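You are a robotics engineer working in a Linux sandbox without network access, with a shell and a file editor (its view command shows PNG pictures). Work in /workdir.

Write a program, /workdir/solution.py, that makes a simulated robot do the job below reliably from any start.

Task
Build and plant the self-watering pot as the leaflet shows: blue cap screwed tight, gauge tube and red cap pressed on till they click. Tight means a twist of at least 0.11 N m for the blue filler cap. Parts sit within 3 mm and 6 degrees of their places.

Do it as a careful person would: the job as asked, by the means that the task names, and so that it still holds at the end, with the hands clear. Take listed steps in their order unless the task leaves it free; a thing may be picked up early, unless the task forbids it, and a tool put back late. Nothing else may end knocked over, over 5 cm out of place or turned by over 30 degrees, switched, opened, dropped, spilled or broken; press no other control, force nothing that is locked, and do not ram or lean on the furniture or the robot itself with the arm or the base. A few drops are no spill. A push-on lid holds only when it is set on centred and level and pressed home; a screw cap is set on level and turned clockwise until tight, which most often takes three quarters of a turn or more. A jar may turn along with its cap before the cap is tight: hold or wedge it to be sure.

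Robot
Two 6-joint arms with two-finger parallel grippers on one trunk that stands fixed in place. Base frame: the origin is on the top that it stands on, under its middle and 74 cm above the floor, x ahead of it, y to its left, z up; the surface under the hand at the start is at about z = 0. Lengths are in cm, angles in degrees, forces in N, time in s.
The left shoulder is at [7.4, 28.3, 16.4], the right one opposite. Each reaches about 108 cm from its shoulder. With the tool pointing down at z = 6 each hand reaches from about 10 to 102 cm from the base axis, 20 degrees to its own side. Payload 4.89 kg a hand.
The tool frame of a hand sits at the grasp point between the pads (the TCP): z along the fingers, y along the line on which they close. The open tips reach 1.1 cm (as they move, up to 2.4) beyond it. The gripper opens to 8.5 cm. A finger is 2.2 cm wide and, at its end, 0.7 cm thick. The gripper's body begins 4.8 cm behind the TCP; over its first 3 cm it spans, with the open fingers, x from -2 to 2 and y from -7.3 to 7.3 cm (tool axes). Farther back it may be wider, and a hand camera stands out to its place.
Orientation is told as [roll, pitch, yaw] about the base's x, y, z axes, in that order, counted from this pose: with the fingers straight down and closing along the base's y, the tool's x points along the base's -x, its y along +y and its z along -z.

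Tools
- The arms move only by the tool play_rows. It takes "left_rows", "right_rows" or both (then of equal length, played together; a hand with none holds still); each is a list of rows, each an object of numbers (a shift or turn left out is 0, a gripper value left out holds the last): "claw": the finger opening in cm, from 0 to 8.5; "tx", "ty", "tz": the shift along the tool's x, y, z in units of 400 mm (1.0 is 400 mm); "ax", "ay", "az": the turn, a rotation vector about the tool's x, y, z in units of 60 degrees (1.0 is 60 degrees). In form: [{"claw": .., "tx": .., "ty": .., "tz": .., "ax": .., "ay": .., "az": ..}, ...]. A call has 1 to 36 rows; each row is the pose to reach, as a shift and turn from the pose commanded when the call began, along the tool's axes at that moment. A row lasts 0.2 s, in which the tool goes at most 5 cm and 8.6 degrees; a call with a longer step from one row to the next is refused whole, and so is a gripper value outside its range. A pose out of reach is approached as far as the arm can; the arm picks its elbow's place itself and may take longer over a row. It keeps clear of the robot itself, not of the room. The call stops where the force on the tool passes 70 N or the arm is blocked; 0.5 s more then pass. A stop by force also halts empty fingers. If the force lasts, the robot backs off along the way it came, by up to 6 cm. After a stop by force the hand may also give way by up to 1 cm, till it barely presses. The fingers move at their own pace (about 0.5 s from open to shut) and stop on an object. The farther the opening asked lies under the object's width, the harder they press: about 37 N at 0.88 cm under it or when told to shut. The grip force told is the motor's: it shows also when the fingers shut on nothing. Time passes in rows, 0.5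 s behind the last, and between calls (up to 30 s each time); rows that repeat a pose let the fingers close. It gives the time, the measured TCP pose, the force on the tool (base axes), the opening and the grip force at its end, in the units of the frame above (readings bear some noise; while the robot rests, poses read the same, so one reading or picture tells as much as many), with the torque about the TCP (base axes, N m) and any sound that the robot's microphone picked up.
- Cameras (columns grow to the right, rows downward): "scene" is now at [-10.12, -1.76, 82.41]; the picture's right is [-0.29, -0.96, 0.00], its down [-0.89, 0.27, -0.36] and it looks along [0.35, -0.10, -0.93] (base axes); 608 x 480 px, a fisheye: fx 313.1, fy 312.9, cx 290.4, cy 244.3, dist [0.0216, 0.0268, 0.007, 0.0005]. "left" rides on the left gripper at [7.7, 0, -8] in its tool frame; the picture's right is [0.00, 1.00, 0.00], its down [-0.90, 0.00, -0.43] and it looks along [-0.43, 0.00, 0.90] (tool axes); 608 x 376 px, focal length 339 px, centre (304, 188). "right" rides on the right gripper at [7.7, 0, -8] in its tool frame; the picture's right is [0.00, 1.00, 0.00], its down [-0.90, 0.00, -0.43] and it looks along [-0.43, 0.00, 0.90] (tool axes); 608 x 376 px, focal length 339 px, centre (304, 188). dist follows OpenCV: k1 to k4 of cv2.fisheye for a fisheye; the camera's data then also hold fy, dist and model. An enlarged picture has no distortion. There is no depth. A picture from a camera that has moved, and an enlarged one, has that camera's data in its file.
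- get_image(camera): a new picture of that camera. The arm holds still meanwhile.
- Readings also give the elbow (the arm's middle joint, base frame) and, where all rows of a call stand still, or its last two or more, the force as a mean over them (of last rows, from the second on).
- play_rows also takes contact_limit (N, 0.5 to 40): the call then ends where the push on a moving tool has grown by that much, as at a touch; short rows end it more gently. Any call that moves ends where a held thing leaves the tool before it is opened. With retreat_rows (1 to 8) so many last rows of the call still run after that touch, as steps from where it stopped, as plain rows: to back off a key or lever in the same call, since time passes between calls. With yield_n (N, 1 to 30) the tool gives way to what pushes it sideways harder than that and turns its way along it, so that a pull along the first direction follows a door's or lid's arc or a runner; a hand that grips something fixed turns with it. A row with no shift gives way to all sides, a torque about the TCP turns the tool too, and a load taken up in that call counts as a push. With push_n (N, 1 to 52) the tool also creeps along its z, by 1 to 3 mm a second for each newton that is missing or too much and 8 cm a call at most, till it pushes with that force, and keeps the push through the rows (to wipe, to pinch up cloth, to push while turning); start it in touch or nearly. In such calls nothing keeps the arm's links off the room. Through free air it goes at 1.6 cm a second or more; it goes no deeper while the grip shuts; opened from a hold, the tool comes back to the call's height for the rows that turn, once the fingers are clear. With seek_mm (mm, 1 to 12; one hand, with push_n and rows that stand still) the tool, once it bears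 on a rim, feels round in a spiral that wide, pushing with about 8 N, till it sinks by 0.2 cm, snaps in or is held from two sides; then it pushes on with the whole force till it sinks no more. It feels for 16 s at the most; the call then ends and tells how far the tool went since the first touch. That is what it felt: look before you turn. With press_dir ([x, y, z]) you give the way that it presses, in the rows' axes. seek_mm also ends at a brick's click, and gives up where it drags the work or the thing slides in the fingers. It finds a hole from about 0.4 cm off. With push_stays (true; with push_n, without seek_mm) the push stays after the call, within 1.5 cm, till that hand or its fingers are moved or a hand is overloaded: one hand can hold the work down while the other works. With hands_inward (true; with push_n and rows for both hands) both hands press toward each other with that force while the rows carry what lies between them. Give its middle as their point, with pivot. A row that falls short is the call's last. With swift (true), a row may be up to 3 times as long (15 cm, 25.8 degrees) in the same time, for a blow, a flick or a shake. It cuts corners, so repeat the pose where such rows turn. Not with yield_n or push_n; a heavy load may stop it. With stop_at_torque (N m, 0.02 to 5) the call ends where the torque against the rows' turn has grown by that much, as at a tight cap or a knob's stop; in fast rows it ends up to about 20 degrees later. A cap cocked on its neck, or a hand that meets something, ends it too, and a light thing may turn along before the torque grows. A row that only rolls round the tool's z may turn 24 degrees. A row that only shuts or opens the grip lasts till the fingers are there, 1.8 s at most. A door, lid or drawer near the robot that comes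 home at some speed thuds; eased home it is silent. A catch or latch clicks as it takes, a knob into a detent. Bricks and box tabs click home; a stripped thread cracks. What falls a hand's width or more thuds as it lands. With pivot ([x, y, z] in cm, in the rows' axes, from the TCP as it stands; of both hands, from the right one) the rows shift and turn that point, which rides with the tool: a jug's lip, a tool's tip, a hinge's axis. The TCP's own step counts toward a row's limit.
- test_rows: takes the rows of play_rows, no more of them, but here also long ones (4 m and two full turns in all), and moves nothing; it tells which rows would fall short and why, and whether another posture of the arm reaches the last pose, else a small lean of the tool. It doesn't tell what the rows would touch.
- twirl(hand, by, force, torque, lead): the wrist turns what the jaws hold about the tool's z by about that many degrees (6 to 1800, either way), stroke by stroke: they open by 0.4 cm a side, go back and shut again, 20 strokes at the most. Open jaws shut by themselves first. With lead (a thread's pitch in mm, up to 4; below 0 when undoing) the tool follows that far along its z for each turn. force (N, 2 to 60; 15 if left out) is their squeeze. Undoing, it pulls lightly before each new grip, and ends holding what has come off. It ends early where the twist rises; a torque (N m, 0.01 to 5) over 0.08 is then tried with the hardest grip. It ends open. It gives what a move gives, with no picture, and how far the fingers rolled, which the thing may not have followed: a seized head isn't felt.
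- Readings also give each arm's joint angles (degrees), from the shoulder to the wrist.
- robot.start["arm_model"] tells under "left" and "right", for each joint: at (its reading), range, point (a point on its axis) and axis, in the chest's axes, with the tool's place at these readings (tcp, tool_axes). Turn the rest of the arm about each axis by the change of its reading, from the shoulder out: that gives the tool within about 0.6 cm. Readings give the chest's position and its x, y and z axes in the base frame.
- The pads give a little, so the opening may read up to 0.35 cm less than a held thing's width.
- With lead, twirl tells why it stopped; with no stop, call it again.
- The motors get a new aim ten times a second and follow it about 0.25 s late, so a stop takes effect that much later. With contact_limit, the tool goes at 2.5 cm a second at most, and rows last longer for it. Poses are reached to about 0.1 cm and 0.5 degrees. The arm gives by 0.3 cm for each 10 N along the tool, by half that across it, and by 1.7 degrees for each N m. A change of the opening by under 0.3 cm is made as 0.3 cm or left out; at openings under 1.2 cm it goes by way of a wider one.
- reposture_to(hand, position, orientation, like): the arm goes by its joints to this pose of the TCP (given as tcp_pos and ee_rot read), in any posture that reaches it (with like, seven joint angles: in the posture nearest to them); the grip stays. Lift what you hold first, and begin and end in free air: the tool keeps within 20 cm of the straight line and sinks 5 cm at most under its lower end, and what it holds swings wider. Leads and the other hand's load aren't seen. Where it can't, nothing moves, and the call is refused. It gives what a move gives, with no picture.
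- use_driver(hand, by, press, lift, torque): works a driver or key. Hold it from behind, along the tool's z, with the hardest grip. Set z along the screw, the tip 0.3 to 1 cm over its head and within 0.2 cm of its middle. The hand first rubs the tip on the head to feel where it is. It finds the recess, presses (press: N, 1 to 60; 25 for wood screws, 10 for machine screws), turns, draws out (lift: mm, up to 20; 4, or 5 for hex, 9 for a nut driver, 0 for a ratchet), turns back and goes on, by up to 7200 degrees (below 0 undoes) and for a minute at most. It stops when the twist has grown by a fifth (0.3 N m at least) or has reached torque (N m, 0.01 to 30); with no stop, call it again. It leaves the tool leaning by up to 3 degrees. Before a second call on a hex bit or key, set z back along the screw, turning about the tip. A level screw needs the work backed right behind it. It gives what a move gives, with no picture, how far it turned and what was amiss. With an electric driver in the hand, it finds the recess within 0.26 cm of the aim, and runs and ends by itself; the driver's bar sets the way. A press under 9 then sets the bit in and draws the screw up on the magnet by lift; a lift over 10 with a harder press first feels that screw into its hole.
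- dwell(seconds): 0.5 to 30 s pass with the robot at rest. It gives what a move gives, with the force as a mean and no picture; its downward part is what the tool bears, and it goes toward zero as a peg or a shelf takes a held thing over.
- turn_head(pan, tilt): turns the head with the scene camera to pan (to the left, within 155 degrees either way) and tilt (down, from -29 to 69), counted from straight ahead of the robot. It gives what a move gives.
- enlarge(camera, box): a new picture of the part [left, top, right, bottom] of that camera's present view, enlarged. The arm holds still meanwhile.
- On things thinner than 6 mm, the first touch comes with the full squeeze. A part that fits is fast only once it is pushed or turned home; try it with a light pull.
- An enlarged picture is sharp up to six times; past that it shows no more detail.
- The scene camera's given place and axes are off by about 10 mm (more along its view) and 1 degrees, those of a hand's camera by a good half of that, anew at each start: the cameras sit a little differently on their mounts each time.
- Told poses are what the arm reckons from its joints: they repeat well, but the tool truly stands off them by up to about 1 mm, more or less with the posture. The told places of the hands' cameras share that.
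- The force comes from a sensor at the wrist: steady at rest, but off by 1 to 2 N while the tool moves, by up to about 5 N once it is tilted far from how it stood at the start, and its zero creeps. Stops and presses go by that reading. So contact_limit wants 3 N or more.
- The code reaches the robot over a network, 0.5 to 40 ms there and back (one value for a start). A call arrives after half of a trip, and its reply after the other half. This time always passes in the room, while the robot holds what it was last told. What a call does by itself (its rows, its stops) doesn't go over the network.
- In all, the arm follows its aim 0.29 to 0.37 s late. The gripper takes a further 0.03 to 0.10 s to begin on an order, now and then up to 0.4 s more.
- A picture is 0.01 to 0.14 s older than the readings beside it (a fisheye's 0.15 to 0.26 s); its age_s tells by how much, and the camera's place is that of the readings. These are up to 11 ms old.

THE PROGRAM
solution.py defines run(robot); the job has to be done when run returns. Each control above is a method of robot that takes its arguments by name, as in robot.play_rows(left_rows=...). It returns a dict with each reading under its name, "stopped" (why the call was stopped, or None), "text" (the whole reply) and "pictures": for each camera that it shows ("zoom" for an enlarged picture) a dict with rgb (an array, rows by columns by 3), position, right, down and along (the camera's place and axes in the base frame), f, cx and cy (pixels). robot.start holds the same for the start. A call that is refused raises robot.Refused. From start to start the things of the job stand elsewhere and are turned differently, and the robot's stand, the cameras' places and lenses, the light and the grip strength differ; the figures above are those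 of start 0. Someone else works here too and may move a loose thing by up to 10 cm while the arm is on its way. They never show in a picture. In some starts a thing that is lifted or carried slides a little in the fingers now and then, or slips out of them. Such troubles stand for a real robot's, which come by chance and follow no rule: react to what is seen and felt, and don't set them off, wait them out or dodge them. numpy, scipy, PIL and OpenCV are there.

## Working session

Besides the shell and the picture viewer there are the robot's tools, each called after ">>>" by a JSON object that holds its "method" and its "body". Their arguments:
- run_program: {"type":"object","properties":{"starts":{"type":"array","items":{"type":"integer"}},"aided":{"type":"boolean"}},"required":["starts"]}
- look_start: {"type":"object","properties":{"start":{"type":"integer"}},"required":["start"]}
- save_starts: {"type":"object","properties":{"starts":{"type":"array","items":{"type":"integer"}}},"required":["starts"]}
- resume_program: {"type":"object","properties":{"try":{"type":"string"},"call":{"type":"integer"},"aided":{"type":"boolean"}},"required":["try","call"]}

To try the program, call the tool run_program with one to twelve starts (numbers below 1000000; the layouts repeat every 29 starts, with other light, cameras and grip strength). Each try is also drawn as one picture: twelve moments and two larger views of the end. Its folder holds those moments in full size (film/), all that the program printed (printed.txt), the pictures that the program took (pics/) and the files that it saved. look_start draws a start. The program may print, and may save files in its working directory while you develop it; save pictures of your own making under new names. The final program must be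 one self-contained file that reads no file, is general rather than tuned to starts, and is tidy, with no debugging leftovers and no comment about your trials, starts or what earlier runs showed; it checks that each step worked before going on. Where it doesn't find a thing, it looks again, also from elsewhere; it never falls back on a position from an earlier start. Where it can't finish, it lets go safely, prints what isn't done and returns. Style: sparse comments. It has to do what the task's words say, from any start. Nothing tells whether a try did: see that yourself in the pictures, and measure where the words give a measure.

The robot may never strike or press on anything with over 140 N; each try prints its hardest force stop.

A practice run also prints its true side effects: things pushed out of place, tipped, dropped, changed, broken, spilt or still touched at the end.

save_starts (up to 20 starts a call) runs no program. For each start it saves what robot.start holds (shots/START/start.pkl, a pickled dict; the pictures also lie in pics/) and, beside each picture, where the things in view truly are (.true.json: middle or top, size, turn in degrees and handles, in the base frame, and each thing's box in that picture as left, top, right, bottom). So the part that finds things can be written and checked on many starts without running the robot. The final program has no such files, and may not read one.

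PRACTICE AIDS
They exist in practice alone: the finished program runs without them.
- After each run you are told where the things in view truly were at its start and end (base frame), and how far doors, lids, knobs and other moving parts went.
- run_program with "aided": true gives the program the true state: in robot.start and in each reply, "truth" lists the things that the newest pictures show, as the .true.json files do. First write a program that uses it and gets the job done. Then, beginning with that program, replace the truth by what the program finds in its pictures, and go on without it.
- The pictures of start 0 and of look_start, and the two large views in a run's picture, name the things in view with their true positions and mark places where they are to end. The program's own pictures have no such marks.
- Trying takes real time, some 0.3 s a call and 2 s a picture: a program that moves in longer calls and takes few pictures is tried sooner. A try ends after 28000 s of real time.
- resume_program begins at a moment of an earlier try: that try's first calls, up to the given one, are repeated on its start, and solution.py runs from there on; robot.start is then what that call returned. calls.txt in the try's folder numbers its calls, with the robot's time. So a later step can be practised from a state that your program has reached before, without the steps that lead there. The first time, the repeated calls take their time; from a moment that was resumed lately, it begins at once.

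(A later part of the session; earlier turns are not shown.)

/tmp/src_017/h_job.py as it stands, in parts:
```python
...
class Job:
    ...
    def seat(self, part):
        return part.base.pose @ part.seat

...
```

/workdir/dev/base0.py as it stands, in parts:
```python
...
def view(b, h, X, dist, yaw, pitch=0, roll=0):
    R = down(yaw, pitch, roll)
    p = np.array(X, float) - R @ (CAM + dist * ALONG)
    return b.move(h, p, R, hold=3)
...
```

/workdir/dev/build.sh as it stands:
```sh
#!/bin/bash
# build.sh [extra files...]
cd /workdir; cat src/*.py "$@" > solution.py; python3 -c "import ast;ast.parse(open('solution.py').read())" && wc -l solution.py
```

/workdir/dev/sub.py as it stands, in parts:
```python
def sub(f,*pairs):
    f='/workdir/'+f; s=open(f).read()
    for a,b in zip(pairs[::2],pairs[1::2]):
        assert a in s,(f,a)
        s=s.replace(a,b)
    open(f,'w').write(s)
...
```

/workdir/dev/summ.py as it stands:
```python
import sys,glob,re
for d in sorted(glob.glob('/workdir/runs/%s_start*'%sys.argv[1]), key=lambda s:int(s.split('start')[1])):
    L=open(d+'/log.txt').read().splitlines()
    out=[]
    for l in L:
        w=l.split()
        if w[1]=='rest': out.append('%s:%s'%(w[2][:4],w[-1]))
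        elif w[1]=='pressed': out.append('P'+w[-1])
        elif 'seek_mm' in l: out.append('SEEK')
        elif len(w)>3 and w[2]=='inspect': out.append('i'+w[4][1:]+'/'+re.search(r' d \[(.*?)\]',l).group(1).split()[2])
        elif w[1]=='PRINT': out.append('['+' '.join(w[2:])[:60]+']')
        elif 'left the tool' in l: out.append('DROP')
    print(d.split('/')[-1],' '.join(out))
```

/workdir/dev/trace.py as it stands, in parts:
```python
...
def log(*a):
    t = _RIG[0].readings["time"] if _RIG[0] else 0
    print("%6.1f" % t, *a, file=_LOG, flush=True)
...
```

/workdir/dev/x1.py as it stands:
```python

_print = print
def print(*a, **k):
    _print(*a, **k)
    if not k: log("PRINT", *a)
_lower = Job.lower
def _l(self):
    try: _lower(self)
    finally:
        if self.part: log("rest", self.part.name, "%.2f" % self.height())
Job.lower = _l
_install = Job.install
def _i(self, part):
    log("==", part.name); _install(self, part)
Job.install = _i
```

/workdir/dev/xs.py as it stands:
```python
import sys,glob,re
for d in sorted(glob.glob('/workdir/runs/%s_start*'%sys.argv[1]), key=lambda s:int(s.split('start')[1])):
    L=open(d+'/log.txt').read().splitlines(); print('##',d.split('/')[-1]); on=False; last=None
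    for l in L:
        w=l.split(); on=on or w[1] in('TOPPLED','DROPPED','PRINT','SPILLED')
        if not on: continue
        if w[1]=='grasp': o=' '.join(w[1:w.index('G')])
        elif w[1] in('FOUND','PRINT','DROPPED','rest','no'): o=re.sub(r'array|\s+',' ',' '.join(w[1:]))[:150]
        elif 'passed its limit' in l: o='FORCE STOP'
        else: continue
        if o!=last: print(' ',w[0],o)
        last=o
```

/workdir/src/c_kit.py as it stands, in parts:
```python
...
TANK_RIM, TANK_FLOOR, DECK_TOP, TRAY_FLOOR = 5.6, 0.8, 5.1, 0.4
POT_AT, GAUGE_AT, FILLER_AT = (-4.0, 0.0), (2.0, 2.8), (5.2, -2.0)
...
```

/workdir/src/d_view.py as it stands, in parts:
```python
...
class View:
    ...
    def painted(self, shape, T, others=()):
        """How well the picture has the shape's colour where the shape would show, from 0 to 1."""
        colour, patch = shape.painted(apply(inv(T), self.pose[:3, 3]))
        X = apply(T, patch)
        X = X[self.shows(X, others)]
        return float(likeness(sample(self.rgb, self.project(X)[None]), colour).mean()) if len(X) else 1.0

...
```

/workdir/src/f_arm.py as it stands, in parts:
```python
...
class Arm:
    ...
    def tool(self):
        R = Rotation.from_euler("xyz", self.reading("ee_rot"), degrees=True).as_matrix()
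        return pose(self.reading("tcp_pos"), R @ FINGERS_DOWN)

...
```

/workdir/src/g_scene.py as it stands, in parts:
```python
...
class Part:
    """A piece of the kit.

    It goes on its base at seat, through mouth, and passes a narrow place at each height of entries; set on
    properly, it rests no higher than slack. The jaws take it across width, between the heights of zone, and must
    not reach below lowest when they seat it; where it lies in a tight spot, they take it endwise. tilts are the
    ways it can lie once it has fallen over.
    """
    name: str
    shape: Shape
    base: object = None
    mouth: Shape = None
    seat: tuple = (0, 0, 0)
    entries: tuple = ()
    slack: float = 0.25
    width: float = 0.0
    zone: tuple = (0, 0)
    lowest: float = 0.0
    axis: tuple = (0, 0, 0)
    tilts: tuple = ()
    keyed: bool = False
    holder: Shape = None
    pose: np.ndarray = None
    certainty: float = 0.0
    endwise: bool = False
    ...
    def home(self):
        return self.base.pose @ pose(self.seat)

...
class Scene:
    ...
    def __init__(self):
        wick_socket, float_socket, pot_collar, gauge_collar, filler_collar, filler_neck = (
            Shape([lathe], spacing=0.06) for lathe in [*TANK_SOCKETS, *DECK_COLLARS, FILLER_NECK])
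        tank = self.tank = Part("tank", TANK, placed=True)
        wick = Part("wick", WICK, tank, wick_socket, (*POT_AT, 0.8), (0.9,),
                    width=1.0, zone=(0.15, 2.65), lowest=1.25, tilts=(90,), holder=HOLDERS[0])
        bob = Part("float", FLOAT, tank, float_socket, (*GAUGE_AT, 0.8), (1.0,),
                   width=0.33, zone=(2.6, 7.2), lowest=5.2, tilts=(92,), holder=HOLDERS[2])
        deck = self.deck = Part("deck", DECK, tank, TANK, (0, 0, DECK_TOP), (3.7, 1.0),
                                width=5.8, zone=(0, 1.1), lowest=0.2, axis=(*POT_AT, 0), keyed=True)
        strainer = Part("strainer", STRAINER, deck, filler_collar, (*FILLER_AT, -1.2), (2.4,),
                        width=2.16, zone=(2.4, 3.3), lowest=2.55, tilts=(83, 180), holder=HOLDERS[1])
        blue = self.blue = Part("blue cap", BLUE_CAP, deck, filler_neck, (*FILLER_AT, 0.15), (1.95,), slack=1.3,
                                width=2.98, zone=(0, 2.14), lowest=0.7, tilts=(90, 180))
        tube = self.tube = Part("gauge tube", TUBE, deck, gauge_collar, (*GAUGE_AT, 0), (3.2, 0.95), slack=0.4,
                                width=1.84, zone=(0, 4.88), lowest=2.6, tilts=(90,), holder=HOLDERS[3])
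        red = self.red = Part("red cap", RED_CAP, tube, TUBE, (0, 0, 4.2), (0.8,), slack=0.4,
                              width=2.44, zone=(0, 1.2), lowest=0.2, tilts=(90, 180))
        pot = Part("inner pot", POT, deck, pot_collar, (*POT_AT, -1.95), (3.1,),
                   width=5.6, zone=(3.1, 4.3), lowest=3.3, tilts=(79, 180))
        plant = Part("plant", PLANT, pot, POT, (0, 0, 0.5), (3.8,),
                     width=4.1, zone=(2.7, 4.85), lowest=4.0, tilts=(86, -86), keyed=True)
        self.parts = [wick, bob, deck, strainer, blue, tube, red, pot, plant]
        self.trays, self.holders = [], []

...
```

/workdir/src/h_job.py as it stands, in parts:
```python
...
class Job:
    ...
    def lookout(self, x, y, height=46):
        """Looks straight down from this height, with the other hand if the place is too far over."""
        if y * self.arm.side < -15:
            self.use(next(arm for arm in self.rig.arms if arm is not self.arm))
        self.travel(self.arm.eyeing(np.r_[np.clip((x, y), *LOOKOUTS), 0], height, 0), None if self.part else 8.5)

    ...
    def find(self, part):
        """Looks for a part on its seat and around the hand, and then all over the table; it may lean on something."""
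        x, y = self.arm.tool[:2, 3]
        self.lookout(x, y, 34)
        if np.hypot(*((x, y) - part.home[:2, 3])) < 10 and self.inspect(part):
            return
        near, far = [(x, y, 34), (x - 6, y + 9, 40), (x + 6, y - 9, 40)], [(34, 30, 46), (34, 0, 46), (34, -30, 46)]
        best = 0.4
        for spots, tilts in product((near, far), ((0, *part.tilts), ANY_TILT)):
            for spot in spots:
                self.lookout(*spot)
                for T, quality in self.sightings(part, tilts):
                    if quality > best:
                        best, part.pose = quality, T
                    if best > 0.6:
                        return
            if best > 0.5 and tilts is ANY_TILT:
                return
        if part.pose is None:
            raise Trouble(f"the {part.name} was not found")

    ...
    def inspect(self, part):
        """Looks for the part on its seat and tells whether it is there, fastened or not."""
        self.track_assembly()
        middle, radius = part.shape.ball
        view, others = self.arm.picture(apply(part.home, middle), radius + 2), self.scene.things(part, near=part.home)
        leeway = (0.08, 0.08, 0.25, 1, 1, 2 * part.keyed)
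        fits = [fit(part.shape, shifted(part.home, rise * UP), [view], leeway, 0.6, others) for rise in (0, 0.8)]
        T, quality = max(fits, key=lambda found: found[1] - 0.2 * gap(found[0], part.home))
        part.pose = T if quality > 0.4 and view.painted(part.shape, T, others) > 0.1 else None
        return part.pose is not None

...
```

```bash
cd /workdir && for r in 28502 60003; do grep -E "RED_CAP|red cap" runs/033_start$r/log.txt | grep -v "inspect\|check_hold" | cut -c1-140 | head -9; echo; done; python3 - <<'E'
exec(open('/workdir/dev/sub.py').read())
sub('src/h_job.py','''        x, y = self.arm.tool[:2, 3]
        self.lookout(x, y, 34)
        if np.hypot(*((x, y) - part.home[:2, 3])) < 10 and self.inspect(part):
            return
''','''        (x, y), seat = self.arm.tool[:2, 3], part.home[:2, 3]
        if np.hypot(*((x, y) - seat)) < 10:
            self.lookout(seat[0], seat[1] + 12 * self.arm.side, 32)  # from straight above, an empty mouth looks filled
            if self.inspect(part):
                return
''','''        part.pose = T if quality > 0.4 and view.painted(part.shape, T, others) > 0.1 else None
''','''        part.pose = T if quality > part.proof and view.painted(part.shape, T, others) > 0.15 else None
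''')
sub('src/g_scene.py','''    properly, it rests no higher than slack. The jaws take it across width, between the heights of zone, and must
    not reach below lowest when they seat it; where it lies in a tight spot, they take it endwise. tilts are the
    ways it can lie once it has fallen over.
''','''    properly, it rests no higher than slack, and a fit better than proof shows it there. The jaws take it across
    width, between the heights of zone, and must not reach below lowest when they seat it; where it lies in a tight
    spot, they take it endwise. tilts are the ways it can lie once it has fallen over.
''','''    slack: float = 0.25
''','''    slack: float = 0.25
    proof: float = 0.42
''','''(0, 0, DECK_TOP), (3.7, 1.0),
''','''(0, 0, DECK_TOP), (3.7, 1.0), proof=0.55,
''','''(*POT_AT, -1.95), (3.1,),
''','''(*POT_AT, -1.95), (3.1,), proof=0.6,
''')
E
awk 'length>120{print FILENAME":"FNR":"length}' src/*.py
python3 - <<'E'
import glob,re
for d in sorted(glob.glob('/workdir/runs/02[6-9]_start*')+glob.glob('/workdir/runs/03[0-2]_start*')):
    try: L=open(d+'/log.txt').read().splitlines()
    except: continue
    I=[l for l in L if ' inspect ' in l]
    for a,b in zip(I[::2],I[1::2]):
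        q=max(float(x.split()[4][1:]) for x in (a,b)); n=a.split()[3]
        if .3<q<{'POT':.68,'DECK':.62}.get(n,.5): print(d[-14:],a[:60],'|',b[25:50])
E
```

```text
  34.5 #27 survey1 RED_CAP q0.83 p0.40 n144 at [25.73 -9.35  0.  ] d [-0.11 -0.13  0.  ] r [0. 0. 0.] t0
 596.9 == red cap
 602.1 grasp red cap right Seat 0>0 lean 0 yaw 45 twist 7 room 0.60 G [0.   0.   2.61] 2.3s
 610.3 #265 refit1 RED_CAP q0.01 p0.08 n201 at [25.91 -9.44  0.  ] d [ 0.19 -0.09  0.  ] r [0. 0. 0.] t0
 610.3 PRINT red cap: the red cap is not where it was
 617.1 #266 sightings1 RED_CAP q0.93 p0.47 n201 at [21.65 -1.21  0.  ] d [ 0.06 -0.02  0.  ] r [0. 0. 0.] t0
 617.1 #267 sightings1 RED_CAP q0.50 p0.45 n226 at [21.67 -1.25  1.4 ] d [ 0.08 -0.06  0.  ] r [0. 0. 0.] t180
 617.1 #268 sightings1 RED_CAP q0.20 p0.40 n229 at [21.79 -1.86  1.25] d [-0.05  0.52  0.03] r [-2.7 -0.5 -0.4] t93
 624.8 #269 confirm2 RED_CAP q0.85 p0.39 n203 at [21.65 -1.2  -0.03] d [-0.01  0.01 -0.03] r [ 0.1 -0.3  0. ] t0

  71.9 #34 survey1 RED_CAP q0.87 p0.59 n203 at [ 32.8  -44.99   0.  ] d [-0.06 -0.02  0.  ] r [0. 0. 0.] t0
 550.1 == red cap
 555.7 grasp red cap right Seat 0>0 lean 0 yaw -30 twist 6 room 0.60 G [0.   0.   2.61] 1.2s
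 560.9 #240 refit1 RED_CAP q0.03 p0.07 n201 at [ 32.73 -44.91   0.  ] d [-0.07  0.08  0.  ] r [0. 0. 0.] t0
 560.9 PRINT red cap: the red cap is not where it was
 567.4 #241 sightings1 RED_CAP q0.91 p0.61 n178 at [ 38.58 -44.2    0.  ] d [-0.09  0.04  0.  ] r [0. 0. 0.] t0
 567.4 #242 sightings1 RED_CAP q0.50 p0.58 n205 at [ 38.55 -44.21   1.4 ] d [-0.12  0.03  0.  ] r [0. 0. 0.] t180
 567.4 #243 sightings1 RED_CAP q0.29 p0.41 n194 at [ 38.44 -45.41   1.22] d [ 0.03 -0.22  0.  ] r [-0.3  0.   1.2] t90
 567.4 #244 sightings1 RED_CAP q0.13 p0.14 n193 at [ 36.06 -43.79   1.2 ] d [-0.18 -0.05 -0.02] r [-0.6 -1.8  0.2] t88

ns/028_start35  556.2 #171 inspect POT q0.31 p0.63 n226 at [37.8   6.03  3. | 0.29 p0.62 n226 at [37.81
ns/028_start35  896.6 #328 inspect POT q0.33 p0.52 n244 at [37.8   5.99  2. | 0.20 p0.49 n256 at [37.97
ns/028_start35 1542.5 #612 inspect POT q0.35 p0.55 n245 at [37.78  6.    2. | 0.29 p0.56 n251 at [37.77
029_start40006  118.8 #36 inspect WICK q0.32 p0.66 n99 at [40.65 -4.92  0.8 | 0.34 p0.67 n97 at [40.64 
029_start41007  153.8 #53 inspect FLOAT q0.21 p0.70 n107 at [30.84 -3.63  0 | q0.33 p0.59 n105 at [30.8
029_start45010  428.1 #114 inspect TUBE q0.38 p1.00 n350 at [40.78 -4.42  5 | q0.34 p1.00 n364 at [40.8
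029_start47011  586.3 #183 inspect POT q0.31 p0.63 n255 at [38.67  1.87  3. | 0.32 p0.67 n253 at [38.69
030_start21014  159.1 #60 inspect FLOAT q0.41 p0.04 n108 at [39.7   8.26  0 | q0.45 p0.04 n107 at [39.7
030_start40006  121.5 #35 inspect WICK q0.32 p0.65 n97 at [40.66 -4.92  0.8 | 0.32 p0.66 n97 at [40.64 
030_start43008  254.0 #87 inspect STRAINER q0.49 p0.02 n146 at [25.07 -4.06 | ER q0.44 p0.02 n146 at [2
032_start28502  133.1 #72 inspect POT q0.49 p0.22 n226 at [34.58  5.62  2.9 | .41 p0.22 n226 at [34.63 
032_start28502  566.0 #260 inspect PLANT q0.31 p0.38 n247 at [34.62  5.59   |  q0.29 p0.35 n247 at [34.
032_start48509  627.9 #339 inspect PLANT q0.45 p0.58 n270 at [30.69  5.72   |  q0.44 p0.55 n267 at [30.
```

```bash
cd /workdir && dev/build.sh dev/trace.py dev/x1.py && rm -rf /tmp/src_034 && cp -r src /tmp/src_034
```

```text
1670 solution.py
```

>>> {"method": "run_program", "body": {"starts": [45,47,48,49,50,51,52,53,54,55,56,57]}}

```text
start 45: the program ran to its end; ended at 584 s after 366 calls; force stops 0; side effects: none; picture: runs/034_start45/film.png
truly, at the start (base frame, cm): pot tank middle [29.8, 0.4, 2.8], turned 7.0 degrees; grey deck middle [47.5, 34.4, 2.2], turned -58.0 degrees; green strainer middle [34.3, -16.4, 2.1], turned 81.0 degrees; black inner pot middle [41.0, -21.0, 2.6], turned -90.0 degrees; baby alocasia middle [40.3, -31.0, 4.5], turned -90.0 degrees; blue filler cap middle [29.6, -44.8, 1.2], turned 14.0 degrees; red gauge cap middle [26.3, -10.4, 0.7], turned 21.0 degrees; self-watering pot leaflet middle [60.5, 3.0, 13.3], turned -90.0 degrees; blue planter tray middle [35.0, 32.0, 0.8], turned -90.0 degrees; teal planter tray middle [35.0, -26.0, 0.8], turned -90.0 degrees
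truly, at the end (base frame, cm): pot tank middle [29.9, 0.4, 2.8], turned 7.0 degrees; clay wick middle [26.0, -0.2, 2.2], turned -98.0 degrees; yellow float middle [31.5, 3.4, 4.6], turned -133.0 degrees; grey deck middle [30.0, 0.4, 5.5], turned 7.0 degrees; black inner pot middle [26.0, -0.1, 5.3], turned -37.0 degrees; baby alocasia middle [26.0, 0.2, 7.7], turned 7.0 degrees; blue filler cap middle [35.4, -0.9, 6.4], turned 82.0 degrees; clear gauge tube middle [31.6, 3.4, 7.6], turned -112.0 degrees; red gauge cap middle [31.6, 3.4, 10.0], turned -30.0 degrees
The pot is built and planted.

start 47: the program ran to its end; ended at 594 s after 350 calls; force stops 0; side effects: none; picture: runs/034_start47/film.png
truly, at the start (base frame, cm): pot tank middle [37.6, 5.6, 2.8], turned -3.0 degrees; grey deck middle [40.1, 26.3, 2.1], turned -90.0 degrees; green strainer middle [33.5, -9.3, 1.7], turned -93.0 degrees; black inner pot middle [41.0, -21.0, 2.6], turned -90.0 degrees; baby alocasia middle [40.3, -31.0, 4.5], turned -90.0 degrees; blue filler cap middle [31.8, -15.6, 1.6], turned 99.0 degrees; red gauge cap middle [23.0, -34.1, 1.1], turned 75.0 degrees; self-watering pot leaflet middle [61.3, 0.0, 13.3], turned -88.0 degrees; blue planter tray middle [34.8, 31.7, 0.8], turned -91.0 degrees; teal planter tray middle [35.0, -26.0, 0.8], turned -90.0 degrees; blue towel middle [26.9, 57.0, 2.0], its own corners [[25.0, 57.3, 0.1], [18.5, 52.8, 1.2], [35.0, 51.6, 1.5], [41.3, 53.4, 0.1]], 21% lying open
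truly, at the end (base frame, cm): pot tank middle [37.6, 5.6, 2.8], turned -3.0 degrees; clay wick middle [33.6, 5.8, 2.2], turned -75.0 degrees; yellow float middle [39.7, 8.2, 4.6], turned -135.0 degrees; grey deck middle [37.6, 5.7, 5.5], turned -3.0 degrees; black inner pot middle [33.6, 5.9, 5.3], turned -63.0 degrees; baby alocasia middle [33.6, 6.3, 7.7], turned -3.0 degrees; blue filler cap middle [42.7, 3.4, 6.4], turned 8.0 degrees; clear gauge tube middle [39.8, 8.4, 7.6], turned -107.0 degrees; red gauge cap middle [39.8, 8.4, 10.0], turned -109.0 degrees
The pot is built and planted.

start 48: the program ran to its end; ended at 584 s after 356 calls; force stops 0; side effects: none; picture: runs/034_start48/film.png
truly, at the start (base frame, cm): pot tank middle [34.4, -1.7, 2.8], turned 168.0 degrees; grey deck middle [43.0, 38.8, 2.3], turned 169.0 degrees; green strainer middle [29.1, -11.7, 1.7], turned 126.0 degrees; black inner pot middle [41.0, -21.0, 2.6], turned -90.0 degrees; baby alocasia middle [40.3, -31.0, 4.5], turned -90.0 degrees; blue filler cap middle [31.2, -26.9, 1.6], turned 59.0 degrees; self-watering pot leaflet middle [61.1, 1.4, 13.3], turned -89.0 degrees; blue planter tray middle [35.0, 32.0, 0.8], turned -90.0 degrees; teal planter tray middle [35.0, -26.0, 0.8], turned -90.0 degrees
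truly, at the end (base frame, cm): pot tank middle [34.4, -1.8, 2.8], turned 168.0 degrees; clay wick middle [38.2, -2.6, 2.2], turned -87.0 degrees; yellow float middle [31.8, -4.2, 4.6], turned -152.0 degrees; grey deck middle [34.4, -1.7, 5.5], turned 167.0 degrees; black inner pot middle [38.3, -2.6, 5.3], turned -72.0 degrees; baby alocasia middle [38.3, -2.9, 7.7], turned 168.0 degrees; blue filler cap middle [29.7, 1.4, 6.4], turned 81.0 degrees; clear gauge tube middle [31.8, -4.0, 7.6], turned -102.0 degrees; red gauge cap middle [31.8, -4.0, 10.0], turned 18.0 degrees
The pot is built and planted.

start 49: the program ran to its end; ended at 579 s after 350 calls; force stops 0; side effects: none; picture: runs/034_start49/film.png
truly, at the start (base frame, cm): pot tank middle [39.7, 0.2, 2.8], turned 131.0 degrees; grey deck middle [39.9, 29.0, 2.1], turned 41.0 degrees; green strainer middle [30.6, -32.9, 2.1], turned 98.0 degrees; black inner pot middle [40.3, -21.1, 2.6], turned -92.0 degrees; baby alocasia middle [39.2, -31.1, 4.5], turned -92.0 degrees; blue filler cap middle [26.9, -8.7, 1.2], turned 103.0 degrees; red gauge cap middle [26.2, -25.0, 1.1], turned 9.0 degrees; teal planter tray middle [34.1, -25.9, 0.8], turned -92.0 degrees; self-watering pot leaflet middle [60.5, 3.0, 13.3], turned -90.0 degrees; tube plug middle [54.3, -57.0, 0.7], turned 90.0 degrees; blue planter tray middle [35.0, 32.0, 0.8], turned -90.0 degrees; tube plug middle [54.3, -58.9, 0.7], turned 90.0 degrees; tube plug middle [54.3, -60.8, 0.7], turned 90.0 degrees
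truly, at the end (base frame, cm): pot tank middle [39.7, 0.2, 2.8], turned 131.0 degrees; clay wick middle [42.4, -2.8, 2.2], turned -169.0 degrees; yellow float middle [36.3, -0.2, 4.6], turned -157.0 degrees; grey deck middle [39.7, 0.2, 5.5], turned 131.0 degrees; black inner pot middle [42.3, -2.9, 5.3], turned -96.0 degrees; baby alocasia middle [42.1, -3.1, 7.7], turned 132.0 degrees; blue filler cap middle [37.9, 5.5, 6.4], turned 102.0 degrees; clear gauge tube middle [36.3, -0.1, 7.6], turned -108.0 degrees; red gauge cap middle [36.3, -0.1, 10.0], turned -43.0 degrees
The pot is built and planted.

start 50: the program ran to its end; ended at 601 s after 355 calls; force stops 0; side effects: none; picture: runs/034_start50/film.png
truly, at the start (base frame, cm): pot tank middle [27.3, 7.8, 2.8], turned 149.0 degrees; grey deck middle [33.2, 35.4, 1.9], turned -178.0 degrees; green strainer middle [20.3, -44.3, 1.7], turned -177.0 degrees; black inner pot middle [36.0, -21.0, 2.6], turned -90.0 degrees; baby alocasia middle [35.3, -31.0, 4.5], turned -90.0 degrees; blue filler cap middle [20.8, -31.8, 1.6], turned 88.0 degrees; clear gauge tube middle [23.0, 25.5, 2.9], turned -90.0 degrees; red gauge cap middle [29.7, -42.1, 0.7], turned -143.0 degrees; self-watering pot leaflet middle [55.8, 4.5, 13.3], turned -91.0 degrees; teal planter tray middle [30.0, -26.0, 0.8], turned -90.0 degrees; blue planter tray middle [30.0, 32.0, 0.8], turned -90.0 degrees; tube plug middle [49.3, -57.0, 0.7], turned 90.0 degrees
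truly, at the end (base frame, cm): pot tank middle [27.3, 7.8, 2.8], turned 149.0 degrees; yellow float middle [24.1, 6.4, 4.6], turned -133.0 degrees; grey deck middle [27.3, 7.8, 5.5], turned 148.0 degrees; black inner pot middle [30.6, 5.7, 5.3], turned -61.0 degrees; baby alocasia middle [30.5, 5.4, 7.7], turned 149.0 degrees; blue filler cap middle [23.9, 12.3, 6.4], turned -138.0 degrees; clear gauge tube middle [24.1, 6.5, 7.6], turned -106.0 degrees; red gauge cap middle [24.1, 6.5, 10.0], turned -69.0 degrees
The pot is built and planted.

start 51: the program ran to its end; ended at 667 s after 429 calls; force stops 0; side effects: none; picture: runs/034_start51/film.png
truly, at the start (base frame, cm): pot tank middle [33.0, 5.0, 2.8], turned 175.0 degrees; yellow float middle [28.0, 32.0, 4.2], turned -90.0 degrees; grey deck middle [38.7, 36.3, 2.0], turned 113.0 degrees; green strainer middle [29.9, -9.2, 1.7], turned 162.0 degrees; black inner pot middle [41.0, -21.0, 2.6], turned -90.0 degrees; baby alocasia middle [40.3, -31.0, 4.5], turned -90.0 degrees; blue filler cap middle [33.8, -17.2, 1.6], turned 150.0 degrees; clear gauge tube middle [28.0, 25.5, 2.9], turned -90.0 degrees; red gauge cap middle [26.4, -28.2, 1.1], turned -77.0 degrees; self-watering pot leaflet middle [61.3, 4.4, 13.3], turned -90.0 degrees; teal planter tray middle [35.0, -26.0, 0.8], turned -90.0 degrees; blue planter tray middle [35.0, 32.0, 0.8], turned -90.0 degrees
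truly, at the end (base frame, cm): pot tank middle [32.9, 4.9, 2.8], turned 174.0 degrees; clay wick middle [36.9, 4.4, 2.2], turned -155.0 degrees; yellow float middle [30.6, 2.3, 4.6], turned -145.0 degrees; grey deck middle [32.9, 4.8, 5.5], turned 173.0 degrees; black inner pot middle [36.9, 4.4, 5.3], turned -64.0 degrees; baby alocasia middle [36.8, 4.0, 7.7], turned 173.0 degrees; blue filler cap middle [27.9, 7.4, 6.4], turned 117.0 degrees; clear gauge tube middle [30.6, 2.3, 7.6], turned -156.0 degrees; red gauge cap middle [30.6, 2.3, 10.0], turned -53.0 degrees
deck: the left hand did not get there (stopped in row 8 (left hand): the held thing left the tool; the commanded pose is now the measured one)
The pot is built and planted.

start 52: the program ran to its end; ended at 603 s after 381 calls; force stops 0; side effects: none; picture: runs/034_start52/film.png
truly, at the start (base frame, cm): pot tank middle [28.9, 4.9, 2.8], turned 19.0 degrees; grey deck middle [39.9, 35.0, 2.1], turned 87.0 degrees; green strainer middle [23.2, -31.7, 2.1], turned 108.0 degrees; black inner pot middle [41.0, -21.0, 2.6], turned -90.0 degrees; baby alocasia middle [40.3, -31.0, 4.5], turned -90.0 degrees; blue filler cap middle [33.2, -15.6, 1.6], turned -167.0 degrees; red gauge cap middle [29.9, -36.5, 1.1], turned 21.0 degrees; self-watering pot leaflet middle [61.0, 0.2, 13.3], turned -90.0 degrees; teal planter tray middle [35.0, -26.0, 0.8], turned -90.0 degrees; blue planter tray middle [35.0, 32.0, 0.8], turned -90.0 degrees; tube plug middle [54.3, -57.0, 0.7], turned 90.0 degrees
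truly, at the end (base frame, cm): pot tank middle [28.9, 4.9, 2.8], turned 19.0 degrees; clay wick middle [25.1, 3.6, 2.2], turned -86.0 degrees; yellow float middle [29.9, 8.1, 4.6], turned -124.0 degrees; grey deck middle [29.0, 4.9, 5.5], turned 19.0 degrees; black inner pot middle [25.2, 3.7, 5.3], turned -55.0 degrees; baby alocasia middle [25.1, 4.0, 7.7], turned 19.0 degrees; blue filler cap middle [34.5, 4.7, 6.4], turned 124.0 degrees; clear gauge tube middle [29.9, 8.2, 7.6], turned -86.0 degrees; red gauge cap middle [29.9, 8.2, 10.0], turned 161.0 degrees
The pot is built and planted.

start 53: the program ran to its end; ended at 602 s after 357 calls; force stops 0; side effects: none; picture: runs/034_start53/film.png
truly, at the start (base frame, cm): pot tank middle [38.5, 4.6, 2.8], turned -15.0 degrees; yellow float middle [28.0, 32.0, 4.2], turned -90.0 degrees; grey deck middle [48.9, 35.1, 2.4], turned -8.0 degrees; green strainer middle [33.1, -25.4, 2.1], turned -16.0 degrees; black inner pot middle [41.0, -21.0, 2.6], turned -90.0 degrees; baby alocasia middle [40.3, -31.0, 4.5], turned -90.0 degrees; blue filler cap middle [34.9, -36.2, 1.6], turned 24.0 degrees; clear gauge tube middle [28.0, 25.5, 2.9], turned -90.0 degrees; red gauge cap middle [25.7, -9.3, 0.7], turned 73.0 degrees; self-watering pot leaflet middle [61.4, 2.0, 13.3], turned -90.0 degrees; blue planter tray middle [35.0, 32.0, 0.8], turned -90.0 degrees; teal planter tray middle [35.0, -26.0, 0.8], turned -90.0 degrees
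truly, at the end (base frame, cm): pot tank middle [38.5, 4.6, 2.8], turned -15.0 degrees; clay wick middle [34.7, 5.6, 2.2], turned -90.0 degrees; yellow float middle [41.2, 6.8, 4.6], turned -140.0 degrees; grey deck middle [38.6, 4.6, 5.5], turned -15.0 degrees; black inner pot middle [34.7, 5.6, 5.3], turned -59.0 degrees; baby alocasia middle [34.8, 6.0, 7.7], turned -15.0 degrees; blue filler cap middle [43.1, 1.3, 6.4], turned 128.0 degrees; clear gauge tube middle [41.3, 6.8, 7.6], turned -120.0 degrees; red gauge cap middle [41.3, 6.8, 10.0], turned 118.0 degrees
The pot is built and planted.

start 54: the program ran to its end; ended at 711 s after 416 calls; force stops 0; side effects: none; picture: runs/034_start54/film.png
truly, at the start (base frame, cm): pot tank middle [29.7, -7.0, 2.8], turned 123.0 degrees; yellow float middle [28.0, 27.0, 4.2], turned -90.0 degrees; grey deck middle [38.9, 23.9, 2.1], turned -81.0 degrees; green strainer middle [33.9, -42.3, 2.1], turned 115.0 degrees; black inner pot middle [41.0, -26.0, 2.6], turned -90.0 degrees; baby alocasia middle [40.3, -36.0, 4.5], turned -90.0 degrees; blue filler cap middle [31.5, -27.7, 1.6], turned 171.0 degrees; clear gauge tube middle [28.0, 20.5, 2.9], turned -90.0 degrees; red gauge cap middle [28.5, -47.8, 0.7], turned -68.0 degrees; self-watering pot leaflet middle [60.5, -2.0, 13.3], turned -90.0 degrees; teal planter tray middle [35.0, -31.0, 0.8], turned -90.0 degrees; blue planter tray middle [35.0, 27.0, 0.8], turned -90.0 degrees; tube plug middle [54.3, -62.0, 0.7], turned 90.0 degrees; tube plug middle [54.3, -63.9, 0.7], turned 90.0 degrees; tube plug middle [54.3, -65.8, 0.7], turned 90.0 degrees
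truly, at the end (base frame, cm): pot tank middle [29.7, -7.0, 2.8], turned 123.0 degrees; clay wick middle [31.9, -10.4, 2.2], turned -179.0 degrees; yellow float middle [26.2, -6.8, 4.6], turned -133.0 degrees; grey deck middle [29.7, -6.9, 5.5], turned 122.0 degrees; black inner pot middle [31.9, -10.3, 5.3], turned -72.0 degrees; baby alocasia middle [31.6, -10.4, 7.7], turned 122.0 degrees; blue filler cap middle [28.6, -1.5, 6.4], turned -176.0 degrees; clear gauge tube middle [26.3, -6.7, 7.6], turned -117.0 degrees; red gauge cap middle [26.3, -6.7, 10.0], turned -15.0 degrees
The pot is built and planted.

start 55: the program ran to its end; ended at 605 s after 367 calls; force stops 0; side effects: none; picture: runs/034_start55/film.png
truly, at the start (base frame, cm): pot tank middle [31.9, -0.4, 2.8], turned -149.0 degrees; grey deck middle [41.0, 35.6, 2.0], turned -85.0 degrees; green strainer middle [31.9, -19.5, 2.1], turned 134.0 degrees; black inner pot middle [41.0, -21.0, 2.6], turned -90.0 degrees; baby alocasia middle [40.3, -31.0, 4.5], turned -90.0 degrees; blue filler cap middle [34.8, -45.2, 1.2], turned -32.0 degrees; red gauge cap middle [23.2, -33.4, 1.1], turned -76.0 degrees; self-watering pot leaflet middle [60.8, 3.2, 13.3], turned -90.0 degrees; blue planter tray middle [35.0, 32.0, 0.8], turned -90.0 degrees; teal planter tray middle [35.0, -26.0, 0.8], turned -90.0 degrees
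truly, at the end (base frame, cm): pot tank middle [31.9, -0.4, 2.8], turned -149.0 degrees; clay wick middle [35.3, 1.6, 2.2], turned -89.0 degrees; yellow float middle [31.6, -3.9, 4.6], turned -169.0 degrees; grey deck middle [31.8, -0.4, 5.5], turned -150.0 degrees; black inner pot middle [35.3, 1.6, 5.3], turned -59.0 degrees; baby alocasia middle [35.5, 1.4, 7.7], turned -149.0 degrees; blue filler cap middle [26.3, -1.3, 6.4], turned 32.0 degrees; clear gauge tube middle [31.5, -3.9, 7.6], turned -118.0 degrees; red gauge cap middle [31.5, -3.9, 10.0], turned -75.0 degrees
The pot is built and planted.

start 56: the program ran to its end; ended at 610 s after 393 calls; force stops 0; side effects: none; picture: runs/034_start56/film.png
truly, at the start (base frame, cm): pot tank middle [31.0, 2.7, 2.8], turned -135.0 degrees; yellow float middle [28.0, 32.0, 4.2], turned -90.0 degrees; grey deck middle [43.0, 35.0, 2.1], turned -131.0 degrees; green strainer middle [33.7, -32.8, 2.1], turned 54.0 degrees; black inner pot middle [41.0, -21.0, 2.6], turned -90.0 degrees; baby alocasia middle [40.3, -31.0, 4.5], turned -90.0 degrees; blue filler cap middle [23.3, -43.7, 1.2], turned -86.0 degrees; clear gauge tube middle [28.0, 25.5, 2.9], turned -90.0 degrees; red gauge cap middle [30.7, -21.7, 1.1], turned 85.0 degrees; self-watering pot leaflet middle [61.2, -0.7, 13.3], turned -91.0 degrees; teal planter tray middle [35.0, -26.0, 0.8], turned -90.0 degrees; blue planter tray middle [35.0, 32.0, 0.8], turned -90.0 degrees
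truly, at the end (base frame, cm): pot tank middle [31.0, 2.7, 2.8], turned -135.0 degrees; clay wick middle [33.9, 5.5, 2.2], turned -166.0 degrees; yellow float middle [31.6, -0.7, 4.6], turned -155.0 degrees; grey deck middle [31.1, 2.7, 5.5], turned -136.0 degrees; black inner pot middle [34.0, 5.5, 5.3], turned -60.0 degrees; baby alocasia middle [34.2, 5.3, 7.7], turned -135.0 degrees; blue filler cap middle [26.0, 0.5, 6.4], turned -69.0 degrees; clear gauge tube middle [31.6, -0.7, 7.6], turned -120.0 degrees; red gauge cap middle [31.6, -0.7, 10.0], turned 161.0 degrees
The pot is built and planted.

start 57: the program ran to its end; ended at 1023 s after 622 calls; force stops 0; side effects: none; picture: runs/034_start57/film.png
truly, at the start (base frame, cm): pot tank middle [30.4, 0.2, 2.8], turned 16.0 degrees; grey deck middle [48.5, 34.1, 2.2], turned 51.0 degrees; green strainer middle [31.8, -31.6, 2.1], turned 174.0 degrees; black inner pot middle [39.6, -19.6, 2.6], turned -91.0 degrees; baby alocasia middle [38.8, -29.6, 4.5], turned -91.0 degrees; clear gauge tube middle [28.0, 25.5, 2.9], turned -90.0 degrees; red gauge cap middle [31.7, -23.0, 1.1], turned -84.0 degrees; self-watering pot leaflet middle [60.5, 3.0, 13.3], turned -90.0 degrees; teal planter tray middle [33.6, -24.5, 0.8], turned -91.0 degrees; blue planter tray middle [35.0, 32.0, 0.8], turned -90.0 degrees
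truly, at the end (base frame, cm): pot tank middle [30.4, 0.2, 2.8], turned 16.0 degrees; grey deck middle [30.5, 0.2, 5.5], turned 16.0 degrees; black inner pot middle [26.6, -0.9, 5.3], turned -60.0 degrees; baby alocasia middle [26.5, -0.6, 7.7], turned 15.0 degrees; blue filler cap middle [36.0, -0.2, 6.4], turned 15.0 degrees; clear gauge tube middle [31.6, 3.5, 7.6], turned -118.0 degrees; red gauge cap middle [31.6, 3.5, 10.0], turned -35.0 degrees
plant: the right hand did not get there (stopped in row 3 (right hand): the held thing left the tool; the commanded pose is now the measured one)
The pot is built and planted.
```

```bash
cd /workdir; python3 dev/summ.py 034 | cut -c1-330; python3 dev/xs.py 034 | sed -n '/start51/,/^## /p;/start57/,$p' | cut -c1-170
```

```text
034_start45 wick:0.06 i0.73/0.09 i0.72/-0.54 floa:-0.09 i0.85/-0.04 i0.84/-0.53 deck:0.04 i0.82/-0.07 i0.82/-0.86 stra:-0.04 i0.86/0.05 i0.86/-0.71 blue:0.57 i0.77/0.55 i0.76/-0.22 i0.71/-0.03 i0.71/-0.76 gaug:0.16 i0.74/0.11 i0.74/-0.65 red:0.16 i0.86/0.05 i0.85/-0.72 inne:-0.02 i0.83/-0.05 i0.83/-0.83 plan:-0.01 i0.63/0.04 i0.
034_start47 wick:-0.06 i0.60/0.06 i0.55/-0.39 floa:-0.10 i0.83/-0.04 i0.82/-0.5 deck:0.05 i0.80/0.05 i0.66/-0.42 stra:-0.02 i0.90/0.02 i0.88/-0.73 blue:0.56 i0.79/0.56 i0.79/-0.22 i0.74/-0.03 i0.72/-0.81 gaug:0.16 i0.73/0.13 i0.72/-0.62 red:0.16 i0.89/0.04 i0.30/0.45 inne:-0.05 i0.81/-0.04 i0.81/-0.83 plan:-0.00 i0.69/0.04 i0.68
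034_start48 wick:-0.23 i0.58/0. i0.59/-0.6 floa:-0.08 i0.74/-0.02 i0.71/-0.5 deck:-0.04 i0.69/0.03 i0.61/-0.38 stra:-0.03 i0.91/0.01 i0.89/-0.75 blue:0.54 i0.79/0.55 i0.80/-0.23 i0.76/-0.05 i0.74/-0.8 gaug:0.20 i0.70/0.13 i0.70/-0.61 red:0.13 i0.89/0.03 i0.89/-0.74 inne:-0.09 i0.77/-0.07 i0.76/-0.85 plan:-0.02 i0.69/-0.04 i0.68/
034_start49 wick:0.01 i0.65/-0. i0.61/-0.57 floa:-0.06 i0.82/0.05 i0.80/-0.41 deck:0.05 i0.77/0.03 i0.76/-0.75 stra:-0.03 i0.83/0.06 i0.81/-0.68 blue:0.57 i0.68/0.56 i0.68/-0.2 i0.65/0.05 i0.64/-0.66 gaug:0.20 i0.72/0.15 i0.73/-0.62 red:0.18 i0.81/0.07 i0.79/-0.68 inne:-0.09 i0.71/-0.11 i0.70/-0.89 plan:-0.05 i0.43/-0.06 i0.32/-
034_start50 wick:-0.06 i0.82/-0.01 i0.76/-0.44 floa:-0.04 i0.73/-0. i0.65/-0.23 deck:0.01 i0.74/-0.06 i0.60/-0.41 stra:-0.02 i0.85/-0.01 i0.29/0.09 blue:0.58 i0.81/0.59 i0.81/-0.2 i0.76/-0.05 i0.75/-0.81 gaug:0.19 i0.65/0.06 i0.65/-0.67 red:0.12 i0.86/0.01 i0.85/-0.76 inne:-0.09 i0.79/-0.12 i0.53/-0.6 plan:0.01 i0.47/-0.06 i0.32
034_start51 SEEK wick:0.07 i0.79/0.02 i0.78/-0.6 floa:-0.00 i0.83/-0.02 i0.79/-0.48 DROP [deck: the left hand did not get there (stopped in row 8 (lef] deck:0.08 i0.77/0.06 i0.77/-0.72 stra:-0.04 i0.82/0.02 i0.81/-0.72 blue:0.57 i0.68/0.56 i0.70/-0.2 i0.72/-0.07 i0.72/-0.85 gaug:0.24 i0.67/0.13 i0.67/-0.62 red:0.12 i0.80/0.04 i0
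034_start52 wick:-0.04 i0.68/-0.02 i0.68/-0.61 floa:-0.11 i0.85/0.02 i0.83/-0.48 deck:-0.05 i0.83/0.01 i0.83/-0.77 stra:-0.03 i0.87/0.02 i0.86/-0.69 blue:0.53 i0.73/0.49 i0.73/-0.27 i0.68/-0.1 i0.68/-0.81 gaug:0.16 i0.73/0.13 i0.73/-0.62 red:0.10 i0.83/0.03 i0.83/-0.74 inne:-0.07 i0.78/-0.11 i0.78/-0.89 plan:-0.04 i0.61/0.02 i0.
034_start53 wick:0.01 i0.66/0.06 i0.64/-0.52 floa:-0.09 i0.83/0. i0.82/-0.48 deck:0.04 i0.77/-0.03 i0.69/-0.34 stra:0.01 i0.87/0.05 i0.86/-0.7 blue:0.59 i0.76/0.56 i0.76/-0.2 i0.66/-0.04 i0.65/-0.79 gaug:0.18 i0.73/0.13 i0.73/-0.63 red:0.12 i0.75/0.02 i0.74/-0.75 inne:-0.04 i0.71/-0.04 i0.71/-0.82 plan:0.01 i0.62/0.06 i0.60/-0.6
034_start54 wick:0.01 i0.73/0.03 i0.71/-0.56 floa:-0.13 i0.84/-0.05 i0.58/-0.29 deck:0.06 i0.71/0.03 i0.64/-0.38 stra:-0.01 i0.83/0.01 i0.35/0.02 blue:0.54 i0.72/0.55 i0.72/-0.21 i0.69/-0.03 i0.69/-0.8 gaug:0.27 i0.68/0.19 i0.68/-0.55 red:0.15 i0.82/0.05 i0.83/-0.72 inne:-0.08 i0.72/-0.09 i0.72/-0.87 plan:-0.05 i0.46/-0.02 i0.38
034_start55 wick:0.04 i0.69/0.01 i0.64/-0.54 floa:0.04 i0.72/0. i0.69/-0.42 deck:0.02 i0.66/0.03 i0.66/-0.73 stra:0.00 i0.88/0.03 i0.88/-0.72 blue:0.59 i0.74/0.54 i0.75/-0.23 i0.71/0. i0.71/-0.76 gaug:0.19 i0.68/0.1 i0.67/-0.66 red:0.15 i0.88/0.05 i0.87/-0.72 inne:-0.05 i0.82/-0.1 i0.82/-0.88 plan:-0.02 i0.63/-0. i0.61/-0.74 [Th
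034_start56 wick:-0.13 i0.76/0.03 i0.75/-0.54 floa:0.04 i0.76/0.04 i0.70/-0.34 deck:0.03 i0.74/-0.02 i0.63/-0.36 stra:-0.01 i0.87/0.02 i0.86/-0.73 blue:0.54 i0.86/0.53 i0.86/-0.24 i0.79/-0.03 i0.77/-0.78 gaug:0.16 i0.70/0.04 i0.70/-0.72 red:0.16 i0.85/0.07 i0.85/-0.7 inne:-0.05 i0.85/-0.08 i0.84/-0.86 plan:-0.01 i0.65/0.02 i0.64
034_start57 wick:-0.09 i0.72/0.06 i0.74/-0.56 floa:-0.10 i0.81/-0.13 i0.54/-0.22 deck:-0.04 i0.75/-0.09 i0.77/-0.69 stra:-0.04 i0.84/0.02 i0.41/0.07 blue:0.53 i0.74/0.52 i0.74/-0.26 i0.72/-0.04 i0.72/-0.81 gaug:0.16 i0.70/0.13 i0.70/-0.62 red:0.09 i0.82/0.03 i0.80/-0.74 inne:-0.08 i0.81/-0.1 i0.81/-0.88 DROP [plant: the right ha
## 034_start51
  221.8 PRINT deck: the left hand did not get there (stopped in row 8 (left hand): the held thing left the tool; the commanded pose is now the measured one)
  234.6 grasp deck left Seat 0>0 lean 0 yaw 4 twist -9 room 0.60
  276.4 rest deck 0.08
  287.5 grasp strainer right Seat 0>0 lean 0 yaw 30 twist -4 room 1.00
  320.1 rest strainer -0.04
  323.9 grasp blue cap right Seat 0>0 lean 0 yaw 60 twist 39 room 1.00
  358.4 rest blue cap 0.57
  479.4 grasp gauge tube left Seat 0>0 lean 0 yaw -15 twist -7 room 1.00
  519.1 rest gauge tube 0.24
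  533.3 grasp red cap right Seat 0>0 lean 8 yaw -0 twist -1 room 0.60
  568.1 rest red cap 0.12
  574.8 grasp inner pot right Seat 0>0 lean 0 yaw 15 twist 3 room 1.00
  612.3 rest inner pot -0.08
  616.1 grasp plant right Seat 0>0 lean 0 yaw -15 twist -10 room 0.71
  655.9 rest plant -0.03
  666.5 PRINT The pot is built and planted.
## 034_start52
## 034_start57
  572.6 PRINT plant: the right hand did not get there (stopped in row 3 (right hand): the held thing left the tool; the commanded pose is now the measured one
  979.2 grasp plant right Seat 0>0 lean 0 yaw 63 twist 16 room 0.50
  1013.4 rest plant 0.25
  1023.3 PRINT The pot is built and planted.
```

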